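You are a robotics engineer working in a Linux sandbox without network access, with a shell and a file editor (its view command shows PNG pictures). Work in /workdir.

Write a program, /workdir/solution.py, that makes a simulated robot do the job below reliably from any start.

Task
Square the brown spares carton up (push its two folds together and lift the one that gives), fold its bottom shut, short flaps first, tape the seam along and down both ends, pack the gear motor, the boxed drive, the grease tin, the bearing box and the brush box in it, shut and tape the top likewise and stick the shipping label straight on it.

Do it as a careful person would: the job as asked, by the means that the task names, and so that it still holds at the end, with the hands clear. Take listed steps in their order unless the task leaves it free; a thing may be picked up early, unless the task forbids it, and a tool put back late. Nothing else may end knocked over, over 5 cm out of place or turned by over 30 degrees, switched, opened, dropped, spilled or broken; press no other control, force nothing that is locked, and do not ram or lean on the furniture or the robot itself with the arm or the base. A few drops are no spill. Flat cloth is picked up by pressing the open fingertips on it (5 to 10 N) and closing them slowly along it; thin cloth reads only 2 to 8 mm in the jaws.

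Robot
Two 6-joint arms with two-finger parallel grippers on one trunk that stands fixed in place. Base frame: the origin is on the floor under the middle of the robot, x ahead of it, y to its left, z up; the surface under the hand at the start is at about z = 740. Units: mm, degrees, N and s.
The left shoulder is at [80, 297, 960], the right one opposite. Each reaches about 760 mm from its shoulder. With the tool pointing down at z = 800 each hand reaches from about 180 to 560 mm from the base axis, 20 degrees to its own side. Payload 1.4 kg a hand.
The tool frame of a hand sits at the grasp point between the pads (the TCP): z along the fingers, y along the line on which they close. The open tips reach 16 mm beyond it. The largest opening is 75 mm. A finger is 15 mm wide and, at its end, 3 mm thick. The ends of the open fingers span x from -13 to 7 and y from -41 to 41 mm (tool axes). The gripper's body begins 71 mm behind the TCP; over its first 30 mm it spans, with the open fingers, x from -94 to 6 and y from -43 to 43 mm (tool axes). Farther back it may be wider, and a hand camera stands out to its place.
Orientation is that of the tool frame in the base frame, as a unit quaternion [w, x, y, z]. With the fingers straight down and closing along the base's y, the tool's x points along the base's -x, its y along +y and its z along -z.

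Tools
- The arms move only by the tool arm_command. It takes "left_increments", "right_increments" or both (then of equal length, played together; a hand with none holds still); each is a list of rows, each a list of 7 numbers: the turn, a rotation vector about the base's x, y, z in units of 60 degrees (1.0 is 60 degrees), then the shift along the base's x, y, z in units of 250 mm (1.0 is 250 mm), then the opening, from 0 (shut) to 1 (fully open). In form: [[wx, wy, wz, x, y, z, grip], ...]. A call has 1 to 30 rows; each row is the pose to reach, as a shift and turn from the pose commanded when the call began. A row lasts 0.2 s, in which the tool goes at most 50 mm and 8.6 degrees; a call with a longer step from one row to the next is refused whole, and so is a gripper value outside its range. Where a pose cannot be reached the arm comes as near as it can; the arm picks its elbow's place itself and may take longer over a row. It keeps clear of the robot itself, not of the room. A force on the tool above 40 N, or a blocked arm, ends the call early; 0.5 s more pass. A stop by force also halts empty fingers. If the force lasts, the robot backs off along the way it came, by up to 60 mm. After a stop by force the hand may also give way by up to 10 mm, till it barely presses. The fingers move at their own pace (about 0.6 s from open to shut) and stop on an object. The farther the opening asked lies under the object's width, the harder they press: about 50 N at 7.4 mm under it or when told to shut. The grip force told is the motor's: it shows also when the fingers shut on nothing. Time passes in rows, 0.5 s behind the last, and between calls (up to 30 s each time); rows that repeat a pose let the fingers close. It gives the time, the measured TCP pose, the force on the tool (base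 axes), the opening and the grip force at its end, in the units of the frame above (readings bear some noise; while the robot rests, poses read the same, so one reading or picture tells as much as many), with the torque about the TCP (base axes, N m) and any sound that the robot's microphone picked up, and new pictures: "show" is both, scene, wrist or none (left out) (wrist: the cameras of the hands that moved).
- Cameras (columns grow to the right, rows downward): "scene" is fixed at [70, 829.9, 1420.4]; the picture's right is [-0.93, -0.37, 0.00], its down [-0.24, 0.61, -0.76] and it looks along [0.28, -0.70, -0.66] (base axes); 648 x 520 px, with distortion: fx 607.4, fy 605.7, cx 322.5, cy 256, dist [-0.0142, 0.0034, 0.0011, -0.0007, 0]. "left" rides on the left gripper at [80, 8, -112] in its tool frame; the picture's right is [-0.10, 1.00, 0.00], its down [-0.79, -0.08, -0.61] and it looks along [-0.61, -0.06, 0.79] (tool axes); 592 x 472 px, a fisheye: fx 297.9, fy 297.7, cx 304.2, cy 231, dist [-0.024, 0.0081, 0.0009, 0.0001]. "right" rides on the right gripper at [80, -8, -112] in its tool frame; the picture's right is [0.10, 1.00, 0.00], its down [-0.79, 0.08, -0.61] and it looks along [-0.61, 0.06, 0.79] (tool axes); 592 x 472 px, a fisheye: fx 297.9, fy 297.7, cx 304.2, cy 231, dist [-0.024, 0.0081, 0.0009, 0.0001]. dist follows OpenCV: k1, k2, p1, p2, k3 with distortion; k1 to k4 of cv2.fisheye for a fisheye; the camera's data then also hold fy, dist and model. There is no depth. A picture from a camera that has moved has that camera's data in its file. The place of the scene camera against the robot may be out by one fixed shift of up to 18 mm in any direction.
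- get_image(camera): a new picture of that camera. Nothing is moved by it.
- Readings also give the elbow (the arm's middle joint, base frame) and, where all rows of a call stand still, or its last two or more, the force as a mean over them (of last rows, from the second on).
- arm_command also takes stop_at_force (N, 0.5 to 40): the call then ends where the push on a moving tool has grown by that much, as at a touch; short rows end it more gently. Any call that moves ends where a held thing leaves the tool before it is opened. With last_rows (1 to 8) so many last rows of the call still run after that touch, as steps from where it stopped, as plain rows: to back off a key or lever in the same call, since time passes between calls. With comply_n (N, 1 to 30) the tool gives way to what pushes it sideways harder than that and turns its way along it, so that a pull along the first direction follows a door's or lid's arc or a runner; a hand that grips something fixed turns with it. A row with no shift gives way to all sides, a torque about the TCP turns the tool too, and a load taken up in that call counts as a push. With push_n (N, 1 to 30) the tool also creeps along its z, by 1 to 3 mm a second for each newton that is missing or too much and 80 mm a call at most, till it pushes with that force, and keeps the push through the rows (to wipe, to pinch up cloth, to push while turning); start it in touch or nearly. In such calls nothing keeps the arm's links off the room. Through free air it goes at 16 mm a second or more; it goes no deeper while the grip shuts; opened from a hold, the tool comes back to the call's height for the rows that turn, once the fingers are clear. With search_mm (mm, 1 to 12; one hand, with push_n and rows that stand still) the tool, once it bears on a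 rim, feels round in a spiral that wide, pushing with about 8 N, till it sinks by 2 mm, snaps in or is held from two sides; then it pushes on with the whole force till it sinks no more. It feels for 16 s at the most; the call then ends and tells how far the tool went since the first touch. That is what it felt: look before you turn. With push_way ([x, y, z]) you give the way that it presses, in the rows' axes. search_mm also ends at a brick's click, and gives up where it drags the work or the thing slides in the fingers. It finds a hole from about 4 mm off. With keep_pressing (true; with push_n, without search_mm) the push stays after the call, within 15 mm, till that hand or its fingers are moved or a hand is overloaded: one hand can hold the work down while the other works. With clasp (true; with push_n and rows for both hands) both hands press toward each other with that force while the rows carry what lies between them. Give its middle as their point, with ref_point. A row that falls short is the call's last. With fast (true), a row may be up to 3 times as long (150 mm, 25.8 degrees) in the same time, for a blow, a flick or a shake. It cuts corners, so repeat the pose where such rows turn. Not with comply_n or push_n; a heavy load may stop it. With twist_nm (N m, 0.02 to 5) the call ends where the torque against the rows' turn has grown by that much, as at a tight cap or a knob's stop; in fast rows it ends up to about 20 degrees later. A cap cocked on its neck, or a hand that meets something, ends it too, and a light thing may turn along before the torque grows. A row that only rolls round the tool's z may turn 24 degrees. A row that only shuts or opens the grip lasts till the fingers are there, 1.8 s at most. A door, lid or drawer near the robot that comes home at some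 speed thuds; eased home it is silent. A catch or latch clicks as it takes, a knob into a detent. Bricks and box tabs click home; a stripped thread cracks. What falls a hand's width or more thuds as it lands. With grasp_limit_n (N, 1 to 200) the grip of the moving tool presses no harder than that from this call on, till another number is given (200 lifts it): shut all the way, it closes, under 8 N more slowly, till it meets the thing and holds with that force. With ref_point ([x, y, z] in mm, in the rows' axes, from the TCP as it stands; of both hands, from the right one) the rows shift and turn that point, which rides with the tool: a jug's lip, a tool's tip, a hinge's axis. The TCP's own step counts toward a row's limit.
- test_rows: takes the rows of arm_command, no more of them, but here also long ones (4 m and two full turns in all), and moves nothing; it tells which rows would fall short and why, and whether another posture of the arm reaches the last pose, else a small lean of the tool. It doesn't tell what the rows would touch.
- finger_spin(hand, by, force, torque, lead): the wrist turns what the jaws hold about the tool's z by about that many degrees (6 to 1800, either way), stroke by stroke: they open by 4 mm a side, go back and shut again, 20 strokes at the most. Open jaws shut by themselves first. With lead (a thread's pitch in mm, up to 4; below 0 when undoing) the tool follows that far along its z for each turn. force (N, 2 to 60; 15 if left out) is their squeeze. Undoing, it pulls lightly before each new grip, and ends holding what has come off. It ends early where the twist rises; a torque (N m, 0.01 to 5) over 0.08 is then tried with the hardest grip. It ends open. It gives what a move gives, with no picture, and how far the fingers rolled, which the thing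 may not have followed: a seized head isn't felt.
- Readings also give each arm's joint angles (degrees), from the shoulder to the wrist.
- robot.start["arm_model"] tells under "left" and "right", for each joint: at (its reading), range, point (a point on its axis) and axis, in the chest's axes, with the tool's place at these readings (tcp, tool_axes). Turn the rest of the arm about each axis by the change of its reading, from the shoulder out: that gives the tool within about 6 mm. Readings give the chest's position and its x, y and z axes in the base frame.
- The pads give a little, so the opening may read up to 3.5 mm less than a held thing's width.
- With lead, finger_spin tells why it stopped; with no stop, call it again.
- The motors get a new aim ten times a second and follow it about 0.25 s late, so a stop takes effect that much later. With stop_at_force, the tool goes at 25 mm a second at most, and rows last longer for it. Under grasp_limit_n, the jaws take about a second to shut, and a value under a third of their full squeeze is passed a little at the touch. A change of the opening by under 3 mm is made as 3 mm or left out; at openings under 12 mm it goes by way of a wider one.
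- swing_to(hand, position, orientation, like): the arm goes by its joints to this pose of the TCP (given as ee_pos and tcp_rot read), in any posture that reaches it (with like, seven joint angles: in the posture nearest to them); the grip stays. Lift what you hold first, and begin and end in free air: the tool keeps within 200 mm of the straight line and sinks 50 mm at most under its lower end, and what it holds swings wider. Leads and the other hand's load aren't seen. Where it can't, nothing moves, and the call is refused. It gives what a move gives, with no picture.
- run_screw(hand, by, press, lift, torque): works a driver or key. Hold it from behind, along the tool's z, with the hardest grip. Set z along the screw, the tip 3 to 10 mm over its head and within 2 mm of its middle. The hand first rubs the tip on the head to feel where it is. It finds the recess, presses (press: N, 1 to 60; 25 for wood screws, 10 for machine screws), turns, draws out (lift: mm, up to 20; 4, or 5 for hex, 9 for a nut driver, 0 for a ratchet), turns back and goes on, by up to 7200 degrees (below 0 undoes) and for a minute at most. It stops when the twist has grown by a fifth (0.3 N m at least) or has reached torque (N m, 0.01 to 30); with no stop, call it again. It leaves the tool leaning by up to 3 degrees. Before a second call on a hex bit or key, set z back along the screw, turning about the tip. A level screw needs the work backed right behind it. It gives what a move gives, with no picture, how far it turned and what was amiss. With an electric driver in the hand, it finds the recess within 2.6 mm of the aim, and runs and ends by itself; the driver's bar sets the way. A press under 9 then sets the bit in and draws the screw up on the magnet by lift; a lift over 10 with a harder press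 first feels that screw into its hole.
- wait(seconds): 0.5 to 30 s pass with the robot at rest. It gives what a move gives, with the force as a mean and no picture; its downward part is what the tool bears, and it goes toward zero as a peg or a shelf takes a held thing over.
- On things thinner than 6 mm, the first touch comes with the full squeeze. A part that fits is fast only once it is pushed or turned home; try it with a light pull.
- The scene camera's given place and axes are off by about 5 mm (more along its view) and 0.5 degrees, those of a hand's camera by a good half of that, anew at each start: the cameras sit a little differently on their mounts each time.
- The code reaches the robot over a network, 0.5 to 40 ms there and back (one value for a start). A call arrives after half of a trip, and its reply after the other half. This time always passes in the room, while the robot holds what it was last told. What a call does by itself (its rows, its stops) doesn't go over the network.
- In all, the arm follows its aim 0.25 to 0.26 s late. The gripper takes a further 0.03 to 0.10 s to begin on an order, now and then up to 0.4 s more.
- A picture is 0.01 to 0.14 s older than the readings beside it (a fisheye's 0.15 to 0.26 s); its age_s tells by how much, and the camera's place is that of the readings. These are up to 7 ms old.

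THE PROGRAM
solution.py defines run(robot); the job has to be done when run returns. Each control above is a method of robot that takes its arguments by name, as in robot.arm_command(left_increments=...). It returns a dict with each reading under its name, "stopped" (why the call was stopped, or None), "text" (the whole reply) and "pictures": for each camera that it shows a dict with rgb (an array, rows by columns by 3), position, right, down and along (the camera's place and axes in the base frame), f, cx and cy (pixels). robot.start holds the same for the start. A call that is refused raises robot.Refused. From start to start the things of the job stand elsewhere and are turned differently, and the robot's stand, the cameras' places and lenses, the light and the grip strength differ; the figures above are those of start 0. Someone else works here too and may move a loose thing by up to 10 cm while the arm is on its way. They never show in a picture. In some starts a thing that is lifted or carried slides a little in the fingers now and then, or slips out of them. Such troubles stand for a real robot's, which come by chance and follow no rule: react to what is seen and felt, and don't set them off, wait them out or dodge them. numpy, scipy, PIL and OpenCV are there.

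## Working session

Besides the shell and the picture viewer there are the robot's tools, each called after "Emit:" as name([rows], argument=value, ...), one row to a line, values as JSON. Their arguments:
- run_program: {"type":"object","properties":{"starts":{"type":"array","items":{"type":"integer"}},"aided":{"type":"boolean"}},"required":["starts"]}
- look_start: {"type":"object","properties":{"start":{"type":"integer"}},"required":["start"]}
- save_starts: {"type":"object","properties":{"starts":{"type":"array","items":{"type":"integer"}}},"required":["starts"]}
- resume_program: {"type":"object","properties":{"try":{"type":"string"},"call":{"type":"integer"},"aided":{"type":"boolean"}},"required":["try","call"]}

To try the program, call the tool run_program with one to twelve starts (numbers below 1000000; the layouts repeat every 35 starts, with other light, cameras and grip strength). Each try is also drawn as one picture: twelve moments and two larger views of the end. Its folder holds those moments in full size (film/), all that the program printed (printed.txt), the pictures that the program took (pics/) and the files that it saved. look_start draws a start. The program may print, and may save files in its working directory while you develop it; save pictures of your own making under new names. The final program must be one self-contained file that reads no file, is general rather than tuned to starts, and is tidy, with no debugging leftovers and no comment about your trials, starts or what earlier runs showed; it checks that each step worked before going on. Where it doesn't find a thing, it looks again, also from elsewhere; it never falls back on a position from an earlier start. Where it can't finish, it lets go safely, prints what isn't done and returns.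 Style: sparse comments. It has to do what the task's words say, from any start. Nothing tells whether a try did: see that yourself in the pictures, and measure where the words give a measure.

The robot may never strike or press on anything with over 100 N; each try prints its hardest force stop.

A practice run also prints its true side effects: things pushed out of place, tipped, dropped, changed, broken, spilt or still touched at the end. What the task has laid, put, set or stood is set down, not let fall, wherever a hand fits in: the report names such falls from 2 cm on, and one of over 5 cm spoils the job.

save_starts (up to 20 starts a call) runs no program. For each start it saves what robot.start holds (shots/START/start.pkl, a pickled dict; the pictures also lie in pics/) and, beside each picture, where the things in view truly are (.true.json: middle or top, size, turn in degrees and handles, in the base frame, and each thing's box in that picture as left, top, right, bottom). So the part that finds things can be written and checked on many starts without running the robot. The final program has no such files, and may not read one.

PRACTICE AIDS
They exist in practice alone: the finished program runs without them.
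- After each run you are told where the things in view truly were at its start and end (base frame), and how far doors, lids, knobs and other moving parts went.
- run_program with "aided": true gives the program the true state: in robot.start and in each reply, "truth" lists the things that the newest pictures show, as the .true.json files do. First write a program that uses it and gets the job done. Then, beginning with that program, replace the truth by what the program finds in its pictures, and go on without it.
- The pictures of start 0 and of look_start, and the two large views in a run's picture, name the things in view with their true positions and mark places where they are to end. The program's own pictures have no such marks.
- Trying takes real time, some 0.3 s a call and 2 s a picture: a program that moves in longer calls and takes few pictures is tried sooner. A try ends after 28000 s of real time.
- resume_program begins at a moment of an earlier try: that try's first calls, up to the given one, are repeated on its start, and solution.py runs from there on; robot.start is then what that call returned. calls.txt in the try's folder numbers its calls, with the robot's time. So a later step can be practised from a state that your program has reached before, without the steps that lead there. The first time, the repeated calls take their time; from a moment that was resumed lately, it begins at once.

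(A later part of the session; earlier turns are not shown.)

```bash
cd /workdir/src; cat core.py; cat dev.py; cat mk.py
```

```text
"""Set up the brown spares carton, tape its bottom, pack it, tape its top and label it."""
import re
from contextlib import suppress
from copy import copy
from functools import partial
from itertools import product

import cv2
import numpy as np
from scipy.linalg import block_diag
from scipy.spatial.transform import Rotation

X, Y, Z = EYE = np.eye(3)
HANDS = ('left', 'right')
SIDE = {'left': 1, 'right': -1}
OTHER = {'left': 'right', 'right': 'left'}
TABLE = 740.0
TIP = 16.0
LIMITS = np.array([[-148, 173], [-88, 118], [24, 175], [-88, 88], [2, 178], [-118, 118]], float)
STIFFNESS = np.array([80, 80, 80, 10, 10, 10.0])  # N m per radian


class Failed(Exception):
    """A step did not work."""


class Moved(Failed):
    """A thing has been seen in another place than the one that was planned for."""


# Geometry. Most of these functions take whole batches.

def vec(*a):
    return np.stack(np.broadcast_arrays(*a), -1).astype(float)


def dot(a, b):
    return (a * b).sum(-1)


def norm(a):
    return np.sqrt(dot(a, a))


def unit(a):
    return a / np.maximum(norm(a), 1e-9)[..., None]


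def sin(deg):
    return np.sin(np.radians(deg))


def cos(deg):
    return np.cos(np.radians(deg))


def heading(deg):
    return vec(cos(deg), sin(deg), 0)


def azimuth(a):
    return np.degrees(np.arctan2(a[..., 1], a[..., 0]))


def wrap(deg, period=360):
    return (deg + period / 2) % period - period / 2


def rot(axis, deg):
    w = unit(axis) * np.radians(deg)[..., None]
    return Rotation.from_rotvec(w.reshape(-1, 3)).as_matrix().reshape(*w.shape, 3)


def turn_between(A, B):
    """The rotation vector, in degrees, that takes A to B."""
    return Rotation.from_matrix(B @ np.swapaxes(A, -1, -2)).as_rotvec(degrees=True)


def apply(R, a):
    return dot(R, np.asarray(a)[..., None, :])


def frame(z, x):
    """Tool axes with the fingers along z and the camera's side toward x."""
    z = unit(z)
    x = unit(x - dot(x, z)[..., None] * z)
    x, z = np.broadcast_arrays(x, z)
    return np.stack([x, np.cross(z, x), z], -1)


def aimed(az, tilt, roll=0):
    """Fingers leaning from straight down toward az; with no roll the camera is underneath."""
    return rot(Z, az) @ rot(-Y, tilt) @ frame(-Z, -X) @ rot(Z, roll)


def search(score, lo, hi, size=240, rounds=7, first=None):
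    """Maximises a batched score within bounds."""
    rng = np.random.default_rng(1)
    lo, hi = np.asarray(lo, float), np.asarray(hi, float)
    x = rng.uniform(lo, hi, (3 * size, len(lo)))
    if first is not None:
        x = np.vstack([first, x])
    s = score(x)
    for k in range(rounds):
        best = np.argsort(-s)[:size // 12]
        step = (hi - lo) * .1 * .04 ** (k / rounds)
        new = np.clip(x[rng.choice(best, size)] + step * rng.normal(size=(size, len(lo))), lo, hi)
        x, s = np.vstack([x[best], new]), np.concatenate([s[best], score(new)])
    return x[np.argmax(s)], s.max()


# The arms' kinematics and shape.

def joint_room(q):
    return np.minimum((q - LIMITS[:, 0]) * (1, 1, .5, 1, 1, 1), LIMITS[:, 1] - q).min(-1)


def joints_for(hand, p, R):
    """Joint angles for a tool pose, and the degrees left to the nearest stop (below 0: out of reach)."""
    s, x, z = SIDE[hand], R[..., 0], R[..., 2]
    w = p - 166.3 * z - 44 * x - vec(60, 300 * s, 960)
    az = azimuth(w)
    e = heading(az)
    pitch = wrap(np.degrees(np.arctan2(dot(z, e), z[..., 2])) - 135) + 135
    r, h = dot(w, e) - 20 - 74 * sin(pitch), w[..., 2] - 74 * cos(pitch)
    c = (r * r + h * h - 264 ** 2 - 252.25 ** 2) / (2 * 264 * 252.25)
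    bend = np.degrees(np.arccos(np.clip(c, -1, 1)))
    q2 = np.degrees(np.arctan2(r, h) - np.arctan2(252.25 * sin(bend), 264 + 252.25 * cos(bend)))
    out = np.degrees(np.arcsin(np.clip(dot(z, heading(az + 90)), -1, 1)))
    x0 = cos(pitch)[..., None] * e - sin(pitch)[..., None] * Z
    roll = np.degrees(np.arctan2(dot(x, np.cross(z, x0)), dot(x, x0)))
    q = vec(-s * az, q2, bend + 13.76, pitch - q2 - bend - 13.76, 90 + s * out, -s * roll)
    return q, joint_room(q) - 100 * np.maximum(c - 1, 0)


def chain(hand, q):
    """Tool pose, and the six joints' points and axes, at the joint angles q."""
    s = SIDE[hand]
    q1, q2, q3, q4, q5, q6 = np.moveaxis(q, -1, 0)[..., None]
    e, n = heading(-s * q1[..., 0]), heading(90 - s * q1[..., 0])

    def way(t):
        return sin(t) * e + cos(t) * Z

    pitch = q2 + q3 + q4
    base = vec(60, 300 * s, 960) + 0 * e
    shoulder = base + 20 * e
    elbow = shoulder + 264 * way(q2)
    wrist = elbow + 252.25 * way(q2 + q3 - 13.76)
    w, x0 = wrist + 74 * way(pitch), way(pitch + 90)
    z = sin(q5) * way(pitch) - s * cos(q5) * n
    R = frame(z, cos(q6) * x0 - s * sin(q6) * np.cross(z, x0))
    points = np.stack([base, shoulder, elbow, wrist, w, w], -2)
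    return w + 44 * R[..., 0] + 166.3 * z, R, points, np.stack([-s * Z + 0 * e, n, n, n, -s * x0, -s * z], -2)


def pressing(hand, p, R, *loads):
    """The pose to command so that the soft arm rests at (p, R) while it exerts the loads (force, point)."""
    q, room = joints_for(hand, p, R)
    if room < -5:
        return p, R
    points, axes = chain(hand, q)[2:]
    torque = sum(dot(axes, np.cross(at - points, force)) for force, at in loads) / 1000
    return chain(hand, q + np.degrees(torque / STIFFNESS))[:2]


PALM = np.array([(x, y, -77, 12) for x in (-84, -57, -30, -3) for y in (-33, -11, 11, 33)]
                + [(-44, 0, z, 31) for z in (-110, -140, -170)] + [(-80, 0, -96, 15), (91, -8, -124, 22), (91, 8, -124, 22)]
                + [(x, 0, -122, 12) for x in (0, 22, 44, 66)], float)
FINGER = np.array([(x, r, z, r) for z, r, xs in ((14, 2, (-6, 5)), (2, 3.5, (-17, -7, 4)), (-12, 6, (-28, -14, 1)),
                                                 (-28, 8, (-42, -22, -1)), (-48, 11, (-80, -55, -30, -4))) for x in xs], float)


def hand_balls(opening, fingers=True):
    """The gripper as balls (x, y, z, radius) in the tool's axes."""
    one = FINGER + (0, opening / 2, 0, 0)
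    return np.vstack([one, one * (1, -1, 1, 1), PALM]) if fingers else PALM


def arm_balls(hand, q, balls):
    """Centres and radii of the given balls, which ride on the tool, and of those of the arm."""
    p, R, at, axes = chain(hand, q)
    up = -SIDE[hand] * axes[..., 4, :]
    shoulder, elbow, wrist, w = (at[..., k, :] for k in (1, 2, 3, 4))
    links = [(w + t * up, 31) for t in (15, -15, -45, -70)] + [(wrist + t * axes[..., 3, :], 33) for t in (-15, 15)]
    links += [(wrist + t * (elbow - wrist), 37) for t in np.linspace(.15, 1, 6)]
    links += [(elbow + t * (shoulder - elbow), 42) for t in (.2, .4, .6)]
    centres = np.concatenate([p[..., None, :] + balls[:, :3] @ np.swapaxes(R, -1, -2), np.stack([c for c, _ in links], -2)], -2)
    return centres, np.concatenate([balls[:, 3], [r for _, r in links]])


def block(centre, az, size):
    """An upright box on the table, as middle, axes and half sizes."""
    return vec(centre[0], centre[1], TABLE + size[2] / 2), rot(Z, az), np.array(size) / 2


def gaps(centres, radii, boxes):
    """The distance from each ball to the nearest box."""
    flat = centres.reshape(-1, 3).astype(np.float32)
    least = np.full(len(flat), 999, np.float32)
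    for middle, axes, half in boxes:
        d = np.abs(np.float32(axes.T) @ flat.T - np.float32(middle @ axes)[:, None]) - np.float32(half)[:, None]
        least = np.minimum(least, np.sqrt((np.maximum(d, 0) ** 2).sum(0)) + np.minimum(d.max(0), 0))
    return least.reshape(centres.shape[:-1]) - radii


def link_box(a, b, r):
    return (a + b) / 2, frame(b - a, X if abs(unit(b - a)[0]) < .9 else Y), vec(r, r, norm(b - a) / 2 + r / 2)


def arm_boxes(hand, p, R, opening):
    at, axes = chain(hand, joints_for(hand, p, R)[0])[2:]
    up = -SIDE[hand] * axes[4]
    parts = [((x, s * (opening / 2 + y), z), (dx, y, dz)) for s in (1, -1)
             for x, y, z, dx, dz in ((-5, 3.5, 7, 12, 9), (-15, 7, -12, 22, 10), (-40, 13, -46, 47, 24))]
    parts += [((-44, 0, -78), (51, 45, 10)), ((-44, 0, -140), (30, 30, 56)), ((46, 0, -124), (62, 24, 18))]
    return [(p + R @ vec(*c), R, vec(*half)) for c, half in parts] + [
        link_box(at[4] + 15 * up, at[4] - 74 * up, 34), link_box(at[2], at[3], 36), link_box(at[1], at[2], 40)]


TOP = (vec(400, 0, TABLE - 200), EYE, vec(1500, 1500, 200))
TRUNK = [(vec(60, 300 * s, 850), EYE, vec(50, 50, 115)) for s in (1, -1)] + [
    (vec(-80, 0, 1100), EYE, vec(55, 50, 400)), (vec(0, 0, 750), EYE, vec(162, 460, 112))]


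def ease(hand, p, R, balls, boxes, joints=True):
    """How well poses can be taken: the least of the joints' room in degrees and the clearance in millimetres."""
    q, room = joints_for(hand, p, R)
    clear = gaps(*arm_balls(hand, q, balls), boxes).min(-1)
    return np.minimum(room, clear) if joints else clear


import pickle, base64, json, sys, time
import builtins
OUT = []
def print(*a, end='\n', loud=False):
    OUT.append(' '.join(map(str, a)) + end)
    if loud: builtins.print(*a)
np.set_printoptions(precision=1, suppress=True, linewidth=200)
PARTS = {'left wall': ((-116.7,0,0), None), 'right wall': ((116.7,0,0), None), 'back wall': ((0,0,81.7), None), 'carton': ((0,0,-81.7), None)}
for e_, s_ in (('bottom', -1), ('top', 1)):
    PARTS.update({'left %s flap' % e_: ((-116.7,46.7*s_,0), (0,0,-s_)), 'right %s flap' % e_: ((116.7,46.7*s_,0), (0,0,s_)),
                  'front %s flap' % e_: ((0,50.5*s_,-81.7), (s_,0,0)), 'back %s flap' % e_: ((0,50.5*s_,81.7), (-s_,0,0))})
def merged(shots):
    return {t['name'].replace('brown spares ', '').replace('carton ', '').replace('red ', ''): t for s in shots for t in s['truth'] or []}
def cpose(t):
    M, W = [], []
    for k, v in t.items():
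        if k in PARTS:
            p, a = PARTS[k]
            if a is None: M.append(p); W.append(v['centre'])
            else:
                for s in (-50, 50): M.append(vec(*p) + s * vec(*a)); W.append(vec(*v['pivot']) + s * vec(*v['axis']))
    M, W = np.array(M, float), np.array(W, float)
    if len(M) < 3: return None
    R = Rotation.align_vectors(W - W.mean(0), M - M.mean(0))[0].as_matrix()
    return W.mean(0) - R @ M.mean(0), R
def true_thing(name, t):
    az = t['yaw'] + (0 if name == 'tape gun' else 90)
    return Thing(name, t['centre'], wrap(az, 180) if name != 'tape gun' else az)
def true_flat(t):
    k = next(k for k in ('left wall', 'back wall', 'right wall') if k in t); az = azimuth(-vec(*t[k]['axis']))
    if 'carton' in t: az = t['carton']['yaw'] + 90
    return Thing('flat carton', vec(*t[k]['centre']) - {'l': 116, 'b': -79.5, 'r': -115.5}[k[0]] * heading(az + 90), az)
def true_carton(t, old):
    c, A = cpose(t); end = 'top' if A[2, 1] > 0 else 'bottom'
    az = old.az + wrap(azimuth(A[:, 0]) - old.az, 180)
    new = Carton(c, az, old.hinge, old.flaps)
    for name, way in (('left', -A[:, 0]), ('right', A[:, 0]), ('front', -A[:, 2]), ('back', A[:, 2])):
        if '%s %s flap' % (name, end) in t: new.flaps[new.facing(way)] = t['%s %s flap' % (name, end)]['now']
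    return new
def describe(t):
    r = cpose(t)
    if r is None: return 'unseen'
    c, A = r; w = [v['now'] for k, v in t.items() if k.endswith('t wall')][:1]
    fl = ' '.join('%s=%d' % (''.join(x[0] for x in k.split()[:2]), v['now']) for k, v in sorted(t.items()) if 'flap' in k and abs(v['now']) > 2)
    return 'c%s az%.0f tip%.0f lean%.0f w%s %s' % (np.round(c), wrap(azimuth(A[:, 2]) + 45, 180) + 45, np.degrees(np.arccos(np.clip(-A[2, 1], -1, 1))), np.degrees(np.arcsin(A[2, 2])), w, fl)


class DevArms(Arms):
    def picture(self, hand):
        s = Arms.picture(self, hand); s['truth'] = self.read.get('truth'); s['time'] = self.read['time_s']; s['tag'] = LOG['tag']
        LOG['shots'].append(dict(s, calibration=dict(vars(s['calibration'])), rgb=cv2.imencode('.png', s['rgb'])[1], belief=pickle.dumps(plain(LOG['job']))))
        return s
    def ask(self, control, **args):
        t0 = time.time(); r = Arms.ask(self, control, **args); LOG['wall'][control] = LOG['wall'].get(control, 0) + time.time() - t0
        for ln in r.get('text', '').split('\n'):
            if (ln.split(':')[0] not in r or ' hand ' in ln.split(':')[0] or 'sound' in ln or ln.startswith('stopped')) and 'joints allow' not in ln and ln.strip() and ln != 'taken':
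                print('   >> %.0f' % r['time_s'], ln[:220])
        return r


def plain(job):
    def pack(v):
        if isinstance(v, Thing): return ('#', type(v).__name__, dict(vars(v)))
        if isinstance(v, list): return [pack(x) for x in v]
        return {k: pack(x) for k, x in v.items()} if isinstance(v, dict) else v
    return pack({k: v for k, v in vars(job).items() if k not in ('arms', 'load')})
def unpack(v):
    if isinstance(v, tuple) and len(v) == 3 and isinstance(v[0], str) and v[0] == '#':
        o = object.__new__(globals()[v[1]]); o.__dict__.update(v[2]); return o
    if isinstance(v, list): return [unpack(x) for x in v]
    return {k: unpack(x) for k, x in v.items()} if isinstance(v, dict) else v
LOG = dict(shots=[], marks=[], tag='', wall={}, step='')


class Dev(Job):
    def __init__(self, robot):
        Job.__init__(self, robot); self.arms = DevArms(robot); LOG['job'] = self
    def note(self, *a):
        if a and isinstance(a[0], str) and a[0] == 'AGAIN':
            import traceback; e = a[1]; print('AGAIN t=%.0f' % self.arms.read['time_s'], LOG['step'], str(e)[:110], [f.name + ':%d' % f.lineno for f in traceback.extract_tb(e.__traceback__)][1:4], loud=True)
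            LOG['again'] = LOG.get('again', 0) + 1
            if LOG['again'] > PATIENCE: raise Failed('out of patience')
            return
        print(' ', *[np.round(x, 1) if isinstance(x, float) else x for x in a])
    def watch(self, tag='', cam='scene'):
        if not WATCH: return
        t = merged([dict(truth=self.arms.ask('get_image', camera=cam).get('truth')) if cam == 'scene' else self.arms.picture(cam)])
        if cam == 'right' and 'handles' in t.get('tape gun', {}):
            g = t['tape gun']; p, R = self.arms.pose('right'); G = R @ self.gun_grip.T
            print('  ~', tag, 'gun in hand: centre', (vec(*g['centre']) - p) @ G + HANDLE - 29 * Z, 'handle', (vec(*g['handles'][0]) - p) @ G + HANDLE - vec(-93.4, -17, 29), self.arms.opening('right'), self.arms.read['right_finger_force']); return t
        print('  ~', tag, describe(t), *[('%s%s' % (h[0], np.round(self.arms.pose(h)[0] - self.arms.aim(h)[0]))) for h in HANDS])
        return t
    def views(self, *hands):
        LOG['tag'] = sys._getframe(1).f_code.co_name + '/' + sys._getframe(2).f_code.co_name
        if SETTLE and LOG['tag'].startswith(('look', 'confirm')):
            a = self.arms.ask('get_image', camera=hands[0])['pictures'][hands[0]]; self.arms.ask('wait', seconds=.5); v = Job.views(self, *hands); b = v[0].shot
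            g = [np.float32(cv2.cvtColor(s['rgb'], cv2.COLOR_RGB2GRAY))[:330] for s in (a, b)]; print('  settle', np.round(cv2.phaseCorrelate(*g)[0], 1), end=';'); return v
        return Job.views(self, *hands)
    def survey(self):
        Job.survey(self); t = merged(LOG['shots'])
        if t: print('  corner', self.corner[:2], *[compare(v, t) for v in self.things.values()])
    def update_carton(self, views):
        g = self.carton; fit = Job.update_carton(self, views); t = merged([v.shot for v in views]); c = self.carton
        print('  seen' if fit else '  UNSEEN', 'moved', np.round(c.centre - g.centre)[:2], round(c.az - g.az), compare(c, t), 'sh%.0f' % getattr(c, 'shear', 0), np.round(getattr(c, 'flaps', [])), '|', describe(t))
        if 'label' in LOG['step'] and 'shipping label' in t and cpose(t):
            T = true_carton(t, c); print('    label', (vec(*t['shipping label']['centre']) - T.centre) @ rot(Z, T.az), t['shipping label']['yaw'] + 90 - T.az, t['shipping label']['foot_top_z'])
        if 'pack' in LOG['step'] and self.packed and self.packed[-1].name in t and cpose(t):
            k = self.packed[-1]; T = true_carton(t, c)
            print('    ', k.name, np.round((vec(*t[k.name]['centre']) - T.centre) @ rot(Z, T.az - 90)), t[k.name]['yaw'], 'plan', np.round((k.centre - g.centre) @ rot(Z, g.az - 90))[:2], {a: v for a, v in t[k.name].items() if 'tilt' in a or 'lean' in a})
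        return fit
    def spot(self, name, views, *a):
        g = self.things[name]; ok = Job.spot(self, name, views, *a); c = self.things[name]
        print('  spot' if ok else '  UNSPOTTED', 'moved', np.round(c.centre - g.centre)[:2], round(c.az - g.az), compare(c, merged([v.shot for v in views])))
        return ok
    def roller_miss(self, roller):
        seen = Job.roller_miss(self, roller); t = merged(LOG['shots'][-1:]); g = t.get('tape gun', {}); G = self.arms.pose('right')[1] @ self.gun_grip.T; err = None
        if 'handles' in g:
            d = unit(vec(*g['handles'][0]) - vec(*g['centre'])); e = unit(G @ vec(-93.4, -17, 0))
            T = rot(np.cross(e, d), np.degrees(np.arccos(e @ d))) @ G; c = self.carton; A = rot(Z, c.az); now = cpose(t)
            err = (vec(*g['centre']) + T @ vec(141, -50, 0) - c.lid(*roller) + ((c.centre - now[0]) * (1, 1, 0) if now else 0)) @ A
        print('  aim', seen, 'true', err); return seen


def compare(c, t):
    try:
        if c.name == 'label feeder': l = t['shipping label']; T = true_thing(c.name, dict(l, centre=vec(*l['centre']) + 26 * heading(l['yaw'] + 90)))
        elif c.name == 'flat carton': T = true_flat(t)
        elif c.name == 'carton': T = true_carton(t, c)
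        elif c.name == 'tube': p, A = cpose(t); T = Thing('tube', p, azimuth(A[:, 1]))
        elif c.name == 'lying carton': p, A = cpose(t); T = Thing('tube', p + 38.5 * A[:, 1], azimuth(-A[:, 1]))
        else: T = true_thing(c.name, t[c.name])
    except Exception: return c.name[:4] + '?'
    return '%s(%d,%d,%d)' % (c.name[:4], *np.round(c.centre - T.centre)[:2], round(wrap(c.az - T.az, min(180, LOOKS.get(c.name, (0, 0, 180))[2]))))


def NOTE(*a):
    if a[0] != 'find' or a[2] < .5 or a[3] < .3: print('   ', *['%.2f' % x if isinstance(x, (float, np.floating)) else x for x in a], end=';')


def run(robot):
    job = Dev(robot); first = 0
    if RESUME:
        first, state, job.arms.sent, *cal = pickle.loads(base64.b64decode(RESUME)); job.__dict__.update(unpack(state)); job.arms.calibration.__dict__.update(*cal)
    try:
        for k, (name, *step) in enumerate(job.steps()):
            if first <= k < LAST:
                LOG["tag"] = LOG["step"] = name; print('[%d] %s t=%.0f' % (k, name, job.arms.read['time_s'])); job.attempt(*step)
                LOG['marks'].append((k + 1, job.arms.read['time_s'], pickle.dumps((k + 1, plain(job), job.arms.sent, dict(vars(job.arms.calibration))))))
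    except Failed as e:
        import traceback; print('FAILED', LOG['step'], str(e)[:110], [f.name + ':%d' % f.lineno for f in traceback.extract_tb(e.__traceback__)][1:4], loud=True)
    finally:
        print('offsets', *job.arms.calibration.offsets)
        print('wall', {k: round(v) for k, v in LOG['wall'].items()}, 'cpu %.0f' % time.process_time())
        open('log.txt', 'w').write(''.join(OUT))
        pickle.dump({k: v for k, v in LOG.items() if k != 'job'}, open('log.pkl', 'wb'))
#!/usr/bin/env python3
# mk.py [-r RUN STEP] [-l LAST] [-w] [extra.py]: builds the practice solution.py
import sys,glob,pickle,base64,os,py_compile
os.chdir('/workdir/src'); a=sys.argv[1:]; res=''; last=99
if '-r' in a:
    i=a.index('-r'); d=sorted(glob.glob('/workdir/runs/%s*'%a[i+1]))[0]; m=[m for m in pickle.load(open(d+'/log.pkl','rb'))['marks'] if m[0]==int(a[i+2])][0]
    res=base64.b64encode(m[2]).decode(); print(d.split('/')[-1],'call',[l.split()[0] for l in open(d+'/calls.txt') if l.split()[0].isdigit() and abs(float(l.split()[1])-m[1])<.06][-1])
if '-l' in a: last=int(a[a.index('-l')+1])
fs=[f for f in ('core.py','arms.py','world.py','eyes.py','job.py','dev.py') if os.path.exists(f)]+[f for f in a if f.endswith('.py')]
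open('/workdir/solution.py','w').write(''.join(open(f).read() for f in fs)+'\nRESUME=%r\nLAST=%d\nWATCH=%r\nSETTLE=%r\nPATIENCE=%d\n'%(res,last,'-w' in a,'-s' in a,int(a[a.index('-p')+1]) if '-p' in a else 4))
py_compile.compile('/workdir/solution.py',doraise=True)
```

```bash
cd /workdir/src; cat eyes.py
```

```text
# Seeing. A thing is found by its colours, and then its outline is fitted to the edges in the pictures.

def ramp(x, zero, one):
    return np.clip((x - zero) / (one - zero), 0, 1)


def look_up(image, pixels):
    if not pixels.size:
        return np.zeros(pixels.shape[:2] + image.shape[2:])
    return cv2.remap(np.float32(image), np.float32(pixels), None, cv2.INTER_LINEAR)


def stacked(boxes):
    return [np.array(part) for part in zip(*boxes)]


def edge_marks(boxes, step):
    """Points along the boxes' edges, as their box, the axis along the edge, and their place in half sizes."""
    marks = [(i, axis, *np.roll((t, a, b), axis)) for i, (_, _, half) in enumerate(boxes) for axis in range(3)
             for n in [int(2 * half[axis] / step + .5)] for t in (2 * np.arange(n) + 1) / max(n, 1) - 1 for a in (-1, 1) for b in (-1, 1)]
    marks = np.array(marks)
    return marks[:, 0].astype(int), marks[:, 1].astype(int), marks[:, 2:]


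def marked(boxes, marks):
    middle, axes, half = (part[marks[0]] for part in stacked(boxes))
    return middle + apply(axes, half * marks[2])


def cast(origin, rays, boxes):
    """How far each ray goes to the first box, and the normal of the face that it meets."""
    middle, axes, half = stacked(boxes)
    start = np.einsum('bi,bij->jb', origin - middle, axes)[:, None]
    slope = 1 / (rays @ axes.transpose(2, 1, 0) + 1e-12)
    centre, reach = -start * slope, half.T[:, None] * np.abs(slope)
    enter = (centre - reach).max(0)
    enter[(enter < 0) | (enter > (centre + reach).min(0))] = 1e6
    ray, box = np.arange(len(rays)), enter.argmin(1)
    return enter[ray, box], axes[box, :, (centre - reach)[:, ray, box].argmax(0)]


class View:
    """A hand camera's picture. `error` is the turn about the TCP and the shift by which the hand is off its readings."""

    def __init__(self, shot):
        self.shot, self.error = shot, np.zeros(6)
        logs = np.log(cv2.GaussianBlur(np.float32(shot['rgb']), (0, 0), .7) + 6)
        rows, columns = logs.shape[:2]
        grey = np.median(logs[-50:-7, columns // 2 - 40:columns // 2 + 50], (0, 1))  # the gripper's body
        r, g, b = np.moveaxis(logs - grey + grey.mean(), -1, 0)
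        light, warm, green = (r + g + b) / 3, r - b, g - (r + b) / 2
        self.tones = np.dstack([light, .7 * warm, green])
        self.free = self.uncovered([box for hand, pose in shot['poses'].items() for box in arm_boxes(hand, *pose)]) * (light > 2.4)
        plain = ramp(np.hypot(warm, 2 * green), .45, .25)
        table = vec(*np.meshgrid(np.arange(340, 620, 8), np.arange(-400, 500, 8)), TABLE)
        lights, usable = self.sample(light, table), self.sample(plain * self.free, table) > .9
        mat = np.median(lights[usable]) if usable.sum() > 30 else np.median(light[plain * self.free > .9])
        even = np.float32((np.abs(light - mat) < .3) * plain * self.free)
        mat = mat + cv2.blur(even * (light - mat), (90, 90)) / (cv2.blur(even, (90, 90)) + .02)
        bright = (light - mat) / np.clip(5.56 - mat, .3, .8)
        yellow, red = ramp(green - .2 * warm, .1, .2) * ramp(warm, .8, 1.1), ramp(-green, .1, .3) * ramp(warm, .3, .7)
        tin, blue = ramp(green + .5 * warm, .5, .7) * ramp(warm, .2, 0), ramp(-warm, .4, .8) * ramp(green + .3 * warm, .15, 0)
        cloth = ramp(green - .3 * warm, .08, .2) * ramp(warm, .15, 0) * (1 - blue)
        card = ramp(warm - 1.2 * np.abs(green - .13 * warm), .15, .5) * (1 - yellow) * (1 - red)
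        ground = np.maximum(ramp(np.hypot(warm, 2 * green), .7, .3) * ramp(light - mat, -.6, -.3) * ramp(bright, .45, .15),
                            cloth * (1 - tin) * ramp(bright, .45, .15))
        self.colours = dict(card=card, yellow=yellow, red=red, tin=tin, blue=blue,
                            white=plain * ramp(bright, .35, .7), dark=ramp(np.abs(warm) + np.abs(green), .5, .3) * ramp(mat - light, .35, .7),
                            gun=np.maximum(red, card * ramp(warm, .5, 1.1)), tape=card * ramp(warm, 1.15, 1.45), cloth=cloth, any=1 - ground)

    def uncovered(self, boxes):
        """The part of the picture that none of the boxes covers."""
        free, (eye, axes) = np.ones(self.tones.shape[:2], np.uint8), self.camera()
        for box in boxes:
            points = marked([box], edge_marks([box], max(box[2]) / 2.5))
            ahead = points[unit(points - eye) @ axes[:, 2] > .15]
            if len(ahead) > 2 and gaps(eye, 0, [box]) > 5:
                cv2.fillConvexPoly(free, cv2.convexHull(np.int32(self.project(ahead))), 0)
        return np.float32(cv2.erode(free, np.ones((5, 5), np.uint8)))

    def camera(self, error=None):
        error = self.error if error is None else error
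        R = rot(error[:3], norm(error[:3]))
        return self.shot['pivot'] + R @ (self.shot['position'] - self.shot['pivot']) + error[3:], R @ self.shot['axes']

    def project(self, points, error=None):
        (place, axes), shot = self.camera(error), self.shot
        x, y, z = np.moveaxis((points - place) @ axes, -1, 0)
        r = np.hypot(x, y) + 1e-9
        angle = np.minimum(np.arctan2(r, z), 1.7)
        scale = angle * np.polyval([*shot['dist'][3::-1], 1], angle ** 2) / r
        return vec(shot['cx'] + shot['f'] * scale * x, shot['cy'] + shot['fy'] * scale * y)

    def sample(self, image, points):
        """The picture at a grid of points."""
        return look_up(image, self.project(points))


class Fit:
    """Fits a thing's outline, and if `loose` the hands' errors too, to the edges in some views."""

    def __init__(self, views, thing, spread, loose=True, others=()):
        self.views, self.guess, self.others = views, thing, list(others)
        self.trust = np.linalg.inv(block_diag(np.diag(np.square(spread)), views[0].shot['calibration'].expected(views) * (1 if loose else 1e-8)))
        self.prior = np.concatenate([np.zeros(len(spread))] + [view.error for view in views])
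        self.x, self.count = self.prior.copy(), len(spread)
        self.marks = edge_marks(thing.outline(), 9 if thing.name in SPREADS else 4)
        colour = 'card' if thing.name in SPREADS else {'tape gun': 'gun', 'label feeder': 'white'}.get(thing.name, 'any')
        self.images = [np.float32(np.dstack([view.colours[colour], view.tones])) for view in views]

    @property
    def thing(self):
        return self.guess.varied(self.x[:self.count])

    @property
    def errors(self):
        return self.x[self.count:].reshape(-1, 6)

    def settled(self):
        """The views, with the errors that this fit has found in them."""
        for view, error in zip(self.views, self.errors):
            view.error = error
        return self.views

    def edges(self, reach):
        """For each view: the marks in sight, their normals in the picture, their weights, and how like an edge it looks along the normals."""
        boxes = self.thing.outline()
        points, along = marked(boxes, self.marks), stacked(boxes)[1][self.marks[0], :, self.marks[1]]
        for view, error, image in zip(self.views, self.errors, self.images):
            eye = view.camera(error)[0]
            rays, far = unit(points - eye), norm(points - eye)
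            seen = np.flatnonzero(cast(eye, rays, boxes + self.others)[0] > far - 1)
            across = unit(np.cross(rays[seen], along[seen]))
            (a, faces_a), (b, faces_b) = (cast(eye, unit(rays[seen] + s * .004 * across), boxes) for s in (1, -1))
            side = 1.0 * (a < 1e6) - (b < 1e6)
            pixels = view.project(points[seen], error)
            tangent = unit(view.project(points[seen] + along[seen], error) - pixels)
            normal = tangent[:, ::-1] * (1, -1)
            normal *= np.sign(dot(normal, view.project(points[seen] + across, error) - pixels))[:, None]
            keep = (side != 0) | (a < 1e6) & ((np.abs(dot(faces_a, faces_b)) < .8) | (np.abs(a - b) > .04 * far[seen]) | (self.guess.name == 'gear motor'))
            lines = pixels[:, None] + np.arange(-reach - 2, reach + 3)[:, None] * normal[:, None]
            free = look_up(view.free, lines)
            keep &= free[:, reach:reach + 5].all(1)
            line = look_up(image, lines)
            step = (.4 * (line[:, 4:] - line[:, :-4]) + .6 * (line[:, 3:-1] - line[:, 1:-3])) * (free[:, 4:] * free[:, :-4])[..., None]
            contrast = norm(step[..., 1:])
            contrast = contrast / (contrast + .1)
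            like = np.where(side[:, None] == 0, contrast, .7 * np.maximum(side[:, None] * step[..., 0], 0) + .3 * contrast)
            like = np.maximum(like, .8 * contrast * (self.guess.name in GREYISH))
            weight = np.where(side == 0, .4, 1) * norm(np.cross(rays[seen], along[seen]))
            yield seen[keep], normal[keep], weight[keep], like[keep]

    def support(self):
        """How much of the outline the pictures bear out: as a sum in which the rest counts against it, and as a share."""
        weight, like = (np.concatenate(part) for part in zip(*((w, like.max(1)) for _, _, w, like in self.edges(1))))
        return weight @ (like - .4), weight @ (like > .45) / (weight.sum() + 2)

    def refine(self, widths=(22, 15, 10, 7, 5, 3.5, 2.5, 2, 1.5)):
        for width in widths:
            reach, steps = int(2 * width + 1), .2 * np.eye(len(self.x))
            moved = [marked(self.guess.varied((self.x + step)[:self.count]).outline(), self.marks) for step in (0 * self.x, *steps[:self.count])]
            slopes, offsets, weights = [], [], []
            for k, (seen, normal, weight, like) in enumerate(self.edges(reach)):
                view, error, rows = self.views[k], self.errors[k], np.arange(len(seen))
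                peak = (like[:, 1:-1] >= like[:, :-2]) & (like[:, 1:-1] > like[:, 2:])
                vote = peak * like[:, 1:-1] ** 2 * np.exp(-.5 * (np.arange(1 - reach, reach) / width) ** 2)
                best = vote.argmax(1)
                before, at, after = (like[rows, best + i] for i in range(3))
                offsets.append(best + 1 - reach + np.clip((after - before) / (4 * at - 2 * before - 2 * after + 1e-6), -.5, .5))
                weights.append(weight * vote[rows, best])
                pixels, slope = view.project(moved[0][seen], error), np.zeros((len(seen), len(self.x)))
                for i in range(self.count):
                    slope[:, i] = dot(view.project(moved[i + 1][seen], error) - pixels, normal) / .2
                for i in range(6):
                    slope[:, self.count + 6 * k + i] = dot(view.project(moved[0][seen], error + .2 * np.eye(6)[i]) - pixels, normal) / .2
                slopes.append(slope)
            J, r, w = (np.concatenate(part) for part in (slopes, offsets, weights))
            scale, change = max(1, width / 3), 0 * self.x
            for _ in range(5):
                Jw = J.T * w / (1 + ((r - J @ change) / scale / 1.5) ** 2) / scale ** 2 / 4
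                self.certainty = Jw @ J + self.trust
                change = np.linalg.solve(self.certainty, Jw @ r - self.trust @ (self.x - self.prior))
            self.x = self.x + change
        return self

    def scan(self, i, values):
        """Tries values for one of the thing's numbers and keeps the best."""
        def support(value):
            self.x[i] = value
            return self.support()[0] - .12 * min(abs(value), 30)

        self.x[i] = self.prior[i] = max(values, key=support)


# How far a guess of the carton may be out: in x, y and turn, then in shear and in its flaps.
SPREADS = {'flat carton': (25, 25, 10), 'tube': (25, 25, 10, 8), 'lying carton': (25, 25, 10, 1), 'carton': (25, 25, 10, 3, 12, 12, 12, 12)}
FINE = (5, 3.5, 2.5, 2, 1.5)
GREYISH = {'gear motor': 'white', 'grease tin': 'any'}  # things that are much like the mat, and what shows their place
GRID = vec(*np.meshgrid(np.arange(100, 840, 4.0), np.arange(-760, 720, 4.0), indexing='ij'), TABLE)
# For each thing: its colour, the height at which that shows best, and the turn after which it looks the same.
LOOKS = {'flat carton': ('card', 10, 180), 'tape gun': ('red', 45, 360), 'label feeder': ('white', 75, 180), 'boxed drive': ('white', 30, 180),
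         'bearing box': ('blue', 20, 90), 'brush box': ('yellow', 18, 180), 'grease tin': ('tin', 26, 1), 'gear motor': ('dark', 39, 360)}


def from_above(views, colour, height=0, others=()):
    """How much of a colour the views show on a level plane over the GRID, leaving out what other things account for."""
    points, masks = GRID + height * Z, [view.free * view.uncovered(others) for view in views]
    steep = [unit(view.camera()[0] - points)[..., 2] ** 3 for view in views]
    shown = sum(w * view.sample(view.colours[colour] * mask, points) for view, mask, w in zip(views, masks, steep))
    return shown / (sum(w * view.sample(mask, points) for view, mask, w in zip(views, masks, steep)) + .05)


def footprint_fills(views, name, others, turns):
    """For each turn of a thing and each place on the GRID: how well its colour fills its footprint and no more."""
    colour, height, _ = LOOKS[name]
    own, shape = (np.float32(from_above(views, c, height, others)) for c in (colour, GREYISH.get(name, colour)))
    offsets = np.arange(-70, 71) * 4.0
    points = vec(*np.meshgrid(offsets, offsets, indexing='ij'), TABLE + height)
    for az in turns:
        parts = [(c, R, half + 50 * Z) for c, R, half in Thing(name, (0, 0), az).outline()]
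        gap, whole = gaps(points, 0, parts[-1:] if name == 'gear motor' else parts), gaps(points, 0, parts) < 0
        inside, ring, whole = (np.float32(part / part.sum()) for part in (gap < 0, (gap > 6) & (gap < 30), whole))
        fits, painted = cv2.filter2D(shape, -1, inside - ring), 4 * cv2.filter2D(own, -1, whole)
        yield np.minimum(fits, np.maximum(painted, .19 * fits * (name == 'grease tin')))  # from above the tin shows no paint


def find(views, name, others, allowed, guess=None, loose=True):
    """The best fit of a thing among others, or None if nothing looks like it."""
    period = LOOKS[name][2]
    turns = np.arange(0, period, 12) - 90.0
    fills = np.array(list(footprint_fills(views, name, others, turns))) * allowed
    starts, left = [guess] if guess else [], fills.copy()
    for _ in range(12 if name == 'gear motor' else 5):
        k, i, j = np.unravel_index(left.argmax(), left.shape)
        starts.append(Thing(name, GRID[i, j], turns[k]))
        left[np.abs(wrap(turns - turns[k], period)) < 30, max(i - 3, 0):i + 4, max(j - 3, 0):j + 4] = 0

    def fill(thing):
        return fills[np.abs(wrap(turns - thing.az, period)) < 15][:, norm(GRID - thing.centre) < 18].max(initial=0)

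    widths = (30, 22, 15, 10, 7) if name in SPREADS else (15, 10, 7) if loose else (7,)
    fits = [Fit(views, thing, (30, 30, 15), loose, others).refine(widths + FINE) for thing in starts]
    share, filled, fit = max(((fit.support()[1], fill(fit.thing), fit) for fit in fits), key=lambda found: found[0] + found[1])
    boxes = fit.thing.outline()
    inner = marked([(c, R, .6 * half) for c, R, half in boxes], edge_marks(boxes, 10))
    painted = max(view.sample(view.colours[LOOKS[name][0]], inner[None]).mean() for view in views)
    NOTE('find', name, share, filled, painted)
    return fit if share > .35 and (filled > .2 or guess and (painted > .3 or share > .75 and filled > .1)) else None


def table_corner(views):
    """The table's near right corner, from where its green cloth begins."""
    cloth = cv2.blur(from_above(views, 'cloth'), (3, 3))
    front, right = (np.argmax(line[4:] - line[:-4] - .002 * np.arange(len(line) - 4)) + 2 for line in (
        cloth[:80].mean(1) / cloth[:80].mean(1).max(), cloth[60:130, :90].mean(0)))
    return GRID[front, right]


def on_table(points, corner):
    """How far points lie inside the working part of the table."""
    x, y, _ = np.moveaxis(points - corner, -1, 0)
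    return np.minimum(np.minimum(x, 500 - x), y)


def find_all(flat):
    """The table's corner, and whichever things can be found in the views to which the flat carton was fitted."""
    views = flat.settled()
    corner, things = table_corner(views), {'carton': flat.thing}
    for name in list(LOOKS)[1:]:
        fit = find(views, name, [box for thing in things.values() for box in thing.boxes()], on_table(GRID, corner) > -20, loose=False)
        if fit:
            things[name] = fit.thing
    return corner, things


def displaced(views, guess):
    """The guess, shifted and turned to where it covers the most card."""
    boxes = guess.outline()
    points = marked(boxes, edge_marks(boxes, 60)) - guess.centre
    tries = vec(*np.meshgrid(*[np.arange(-130, 131, 13)] * 2, np.arange(-32, 33, 8))).reshape(-1, 3)
    points = guess.centre + (tries * (1, 1, 0))[:, None] + points @ np.swapaxes(rot(Z, tries[:, 2]), 1, 2)
    cover = sum(view.sample(cv2.blur(view.colours['card'] * view.free + .5 * (1 - view.free), (15, 15)), points).mean(1) for view in views)
    return guess.varied(np.concatenate([tries[cover.argmax()], 0 * np.array(SPREADS[guess.name][3:])]))


def fit_carton(views, guess, others):
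    """The best of several fits of the carton, begun round the guess or, failing that, farther off. None if none holds."""
    def fitted(start, first):
        fit = Fit(views, start, SPREADS[guess.name], others=others).refine(first + (7, 5))
        for i in range(4, fit.count):
            fit.scan(i, np.arange(-70, 106, 5) - guess.flaps[i - 4])
        return fit.refine((7,) + FINE)

    fits = [fitted(guess, first) for first in ((15, 10), (36, 28, 22, 15, 10))]
    if max(fit.support()[1] for fit in fits) < .8:
        fits += [fitted(displaced(views, guess), first) for first in ((15, 10), (36, 28, 22, 15, 10))]
    fit = max(fits, key=lambda fit: fit.support()[0])
    NOTE('fit', guess.name, fit.support()[1])
    return fit if fit.support()[1] > .6 else None


def tape_end(view, guess, A):
    """How far to the side of and above a guessed place the gun's roller is seen, by the tape that runs round it."""
    aside, up = np.meshgrid(np.arange(-64, 65.0), np.arange(-50, 51.0))
    image = view.sample(view.colours['tape'] * view.free, guess + vec(0, aside, up) @ A.T)
    inside = (np.abs(aside) < 24) & (np.abs(up + 2) < 11)
    ring = (np.abs(aside) < 34) & (np.abs(up + 7) < 16) & ~inside
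    fill = cv2.filter2D(image, -1, np.float32(inside / inside.sum() - ring / ring.sum())) * (np.abs(aside) < 32) * (np.abs(up) < 26)
    NOTE('roller', fill.max())
    return vec(0, aside.flat[fill.argmax()], up.flat[fill.argmax()]) if fill.max() > .4 else None


def is_taped(views, carton):
    """Whether the seam is of a warmer colour than the flaps beside it, over all its length."""
    points = carton.lid(np.linspace(-100, 100, 9)[:, None], vec(-8, 0, 8, -60, -45, 45, 60))
    tones = [view.sample(view.tones[..., 1], points) for view in views]
    warmer = np.max([np.median(tone[:, :3], 1) - np.median(tone[:, 3:], 1) for tone in tones], 0)
    return carton.flaps[1::2].mean() > 68 and warmer.min() > .15


def is_labelled(views, carton):
    points = carton.lid(*np.meshgrid(np.arange(-116, 117, 4), np.arange(-82, 83, 4)))
    return max(view.sample(view.colours['white'], points).sum() for view in views) * 16 > .35 * LABEL[0] * LABEL[1]
```

```bash
cd /workdir/dev; cat sub.py; cat dry.py; cat replay.py; cat dryall.sh; ls /workdir/runs | tail -30
```

```text
def sub(f,*pairs):
    f='/workdir/src/'+f; s=open(f).read()
    for a,b in pairs:
        assert s.count(a)==1,(f,s.count(a),a)
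        s=s.replace(a,b)
    open(f,'w').write(s)
def span(f,start,end,new):
    f='/workdir/src/'+f; s=open(f).read(); assert s.count(start)==1,(s.count(start),start)
    a=s.index(start); b=s.index(end,a) if end else len(s)
    open(f,'w').write(s[:a]+new+s[b:])
# dry run with an ideal robot; the carton is where the program believes it. dry.py START...
import os; os.environ['OMP_NUM_THREADS']=os.environ['OPENBLAS_NUM_THREADS']='1'
import sys,pickle,json,glob,time,numpy as np,importlib.util
from scipy.spatial.transform import Rotation as Rot
import types; m=types.ModuleType('sol'); sys.modules['sol']=m; exec(compile(open('/workdir/solution.py').read().replace('*tips())) > 14','*tips())) > -999').replace('*tips())) < 335','*tips())) < 0'),'/workdir/solution.py','exec'),m.__dict__)
def truth(n):
    o={}
    for f in glob.glob('/workdir/shots/%d/pics/*.true.json'%n):
        for t in json.load(open(f))['things']: o[t['name']]=t
    f='/workdir/data/survey%d.pkl'%n
    if os.path.exists(f):
        for s in pickle.load(open(f,'rb')):
            for t in s['truth']: o[t['name']]=t
    if 'label feeder' not in o:
        l=o['shipping label']; o['label feeder']=dict(l,name='label feeder',centre=list(np.array(l['centre'])+26*m.heading(l['yaw']+90)))
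    if 'brown spares carton' not in o and 'brown spares carton inside top' in o:
        l=o['brown spares carton inside top']; o['brown spares carton']=dict(l,name='brown spares carton',centre=list(np.array(l['centre'])+45*m.heading(l['yaw']+90)))
    if 'red tape gun' not in o:
        c=o['brown spares carton']; print('gun guessed'); o['red tape gun']=dict(name='red tape gun',centre=[c['centre'][0]+60,c['centre'][1]-390,0],yaw=10)
    return list(o.values())
class R:
    Refused=RuntimeError
    def __init__(s,n):
        s.start=pickle.load(open('/workdir/shots/%d/start.pkl'%n,'rb')); s.s=dict(s.start); s.s.update(text='',stopped=None,truth=truth(n)); s.low={}; s.n=n
        s.s['pictures']={k:dict(rgb=np.zeros((4,4,3),'u1')) for k in ('scene','left','right')}
    def arm_command(s,**k):
        for h in('left','right'):
            r=k.get(h+'_increments')
            if r:
                A=np.vstack([np.zeros(7),r]); assert len(r)<=30
                assert np.linalg.norm(np.diff(A[:,3:6],axis=0),axis=1).max()*250<=50
                q=s.s[h+'_tcp_rot']; Q=Rot.from_rotvec(np.radians(60)*A[:,:3])*Rot.from_quat([*q[1:],q[0]]); P=np.array(s.s[h+'_ee_pos'])+250*A[:,3:6]
                assert np.degrees((Q[1:]*Q[:-1].inv()).magnitude()).max()<=8.6
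                J,room=m.joints_for(h,P,Q.as_matrix()); i=room.argmin(); key=(m.LOG['step'],h)
                if room[i]<2 and room[i]<s.low.get(key,(99,))[0]: s.low[key]=(round(room[i]),P[i].round(),J[i].round())
                Q=Q[-1].as_quat(); s.s[h+'_tcp_rot']=[Q[3],*Q[:3]]; s.s[h+'_ee_pos']=list(P[-1]); s.s[h+'_opening']=max(75*r[-1][6],getattr(s,'held',2.7)); n=len(A)
        s.s['time_s']+=n*.2+.3
        return dict(s.s)
    def get_image(s,camera): return dict(s.s)
    def wait(s,seconds): s.s['time_s']+=seconds; return dict(s.s)
D=m.Dev; m.print=lambda *a,loud=False,**k: print(*a,**k)
m.WATCH=False; m.RESUME=''
if os.path.exists('/workdir/dev/drypatch.py'): exec(open('/workdir/dev/drypatch.py').read())
os.chdir('/tmp')
for n in map(int,sys.argv[1:]):
    print('== start',n); t=time.time(); r=R(n); m.LOG.update(shots=[],marks=[]); m.run(r)
    for k,v in r.low.items(): print('  !! REACH',k,*v)
    print('  sim %.0f s, cpu %.0f s'%(r.s['time_s'],time.time()-t))
# replay.py RUN STEP [N]: plays steps from a run's mark on an ideal robot with the present code; prints the least clearance of each move
exec(open('/workdir/dev/vt.py').read())
run,step=sys.argv[1],int(sys.argv[2]); count=int(sys.argv[3]) if len(sys.argv)>3 else 1
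L=pickle.load(open(glob.glob('/workdir/runs/'+run)[0]+'/log.pkl','rb'))
_,state,sent,cal=pickle.loads([m for m in L['marks'] if m[0]==step][0][2])
WATCH=SETTLE=False; PATIENCE=2
class R:
    Refused=RuntimeError
    start={'time_s':0,'stopped':None}
    def put(s):
        for h in HANDS:
            p,Q,g=sent[h]; q=Rotation.from_matrix(Q).as_quat(); s.start.update({h+'_ee_pos':p,h+'_tcp_rot':np.roll(q,1),h+'_opening':75*g})
    def wait(s,seconds): return s.start
r=R(); r.put()
job=Dev(r); job.__dict__.update(unpack(state)); job.arms.calibration.__dict__.update(cal); job.arms.sent=sent
def move(self,ways,speed=120,turn=35,hold=0,**o):
    rows=self.rows(ways,speed,turn); who=[f.f_code.co_name for f in (sys._getframe(1),sys._getframe(2),sys._getframe(3),sys._getframe(4))]
    for h,rr in rows.items():
        P,Q=(np.array([self.calibration.true(h,a[0],a[1])[i] for a in rr]) for i in (0,1)); q,room=joints_for(h,P,Q)
        C,rad=arm_balls(h,q,hand_balls(75*rr[-1][2])); best=[]
        for name,t in job.things.items():
            for k,b in enumerate(t.boxes()):
                g=gaps(C,rad,[b]); i,j=np.unravel_index(g.argmin(),g.shape); best.append((round(g.min()),name[:6],k,'row %d/%d'%(i,len(rr)),'ball',int(j-len(rad))))
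        print('    ',h[0],who[0 if who[0]!='follow' else 3],'to',P[-1].round(),'room',round(room.min()),sorted(best)[:2])
        sent[h]=self.sent[h]=rr[-1]
    r.put(); self.read.update(r.start)
    for h in rows: self.read[h+'_opening']=max(self.read[h+'_opening'],HELD[0])
HELD=[0]
Arms.move=move
def grip(self,hand,g,hold=2,**o):
    HELD[0]=0 if g else 21; self.move({hand:[(*self.aim(hand)[:2],g)]}); return self.opening(hand)
Arms.grip=grip
def pinch(self,*hands): self.arms.move({h:[(*self.arms.aim(h)[:2],0)] for h in hands})
Job.pinch=pinch
Dev.views=lambda s,*h:[]; Dev.update_carton=lambda s,v:True; Dev.spot=lambda s,*a:True; Dev.roller_miss=lambda s,r:np.zeros(3)
is_taped=lambda *a:'tape' in LOG['step']; is_labelled=lambda *a:True
for name,*st in job.steps()[step:step+count]:
    print(name); LOG['step']=name
    try: st[0]()
    except Failed as e: print('FAILED',e)
#!/bin/bash
# dryall.sh [starts]: dry runs on two cores into /tmp/dry/N.txt
mkdir -p /tmp/dry; cd /workdir
echo ${@:-$(seq 0 34)} | tr ' ' '\n' | xargs -P2 -I{} sh -c 'python3 dev/dry.py {} > /tmp/dry/{}.txt 2>&1'
103_start1
103_start13
103_start7
104_start0
105_start0
106_start14
106_start15
106_start16
106_start17
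106_start18
106_start19
106_start20
106_start21
106_start22
106_start23
106_start24
106_start25
107_start16
108_start15
108_start16
108_start17
108_start18
108_start19
108_start22
108_start24
108_start25
108_start26
108_start27
108_start28
108_start29
```

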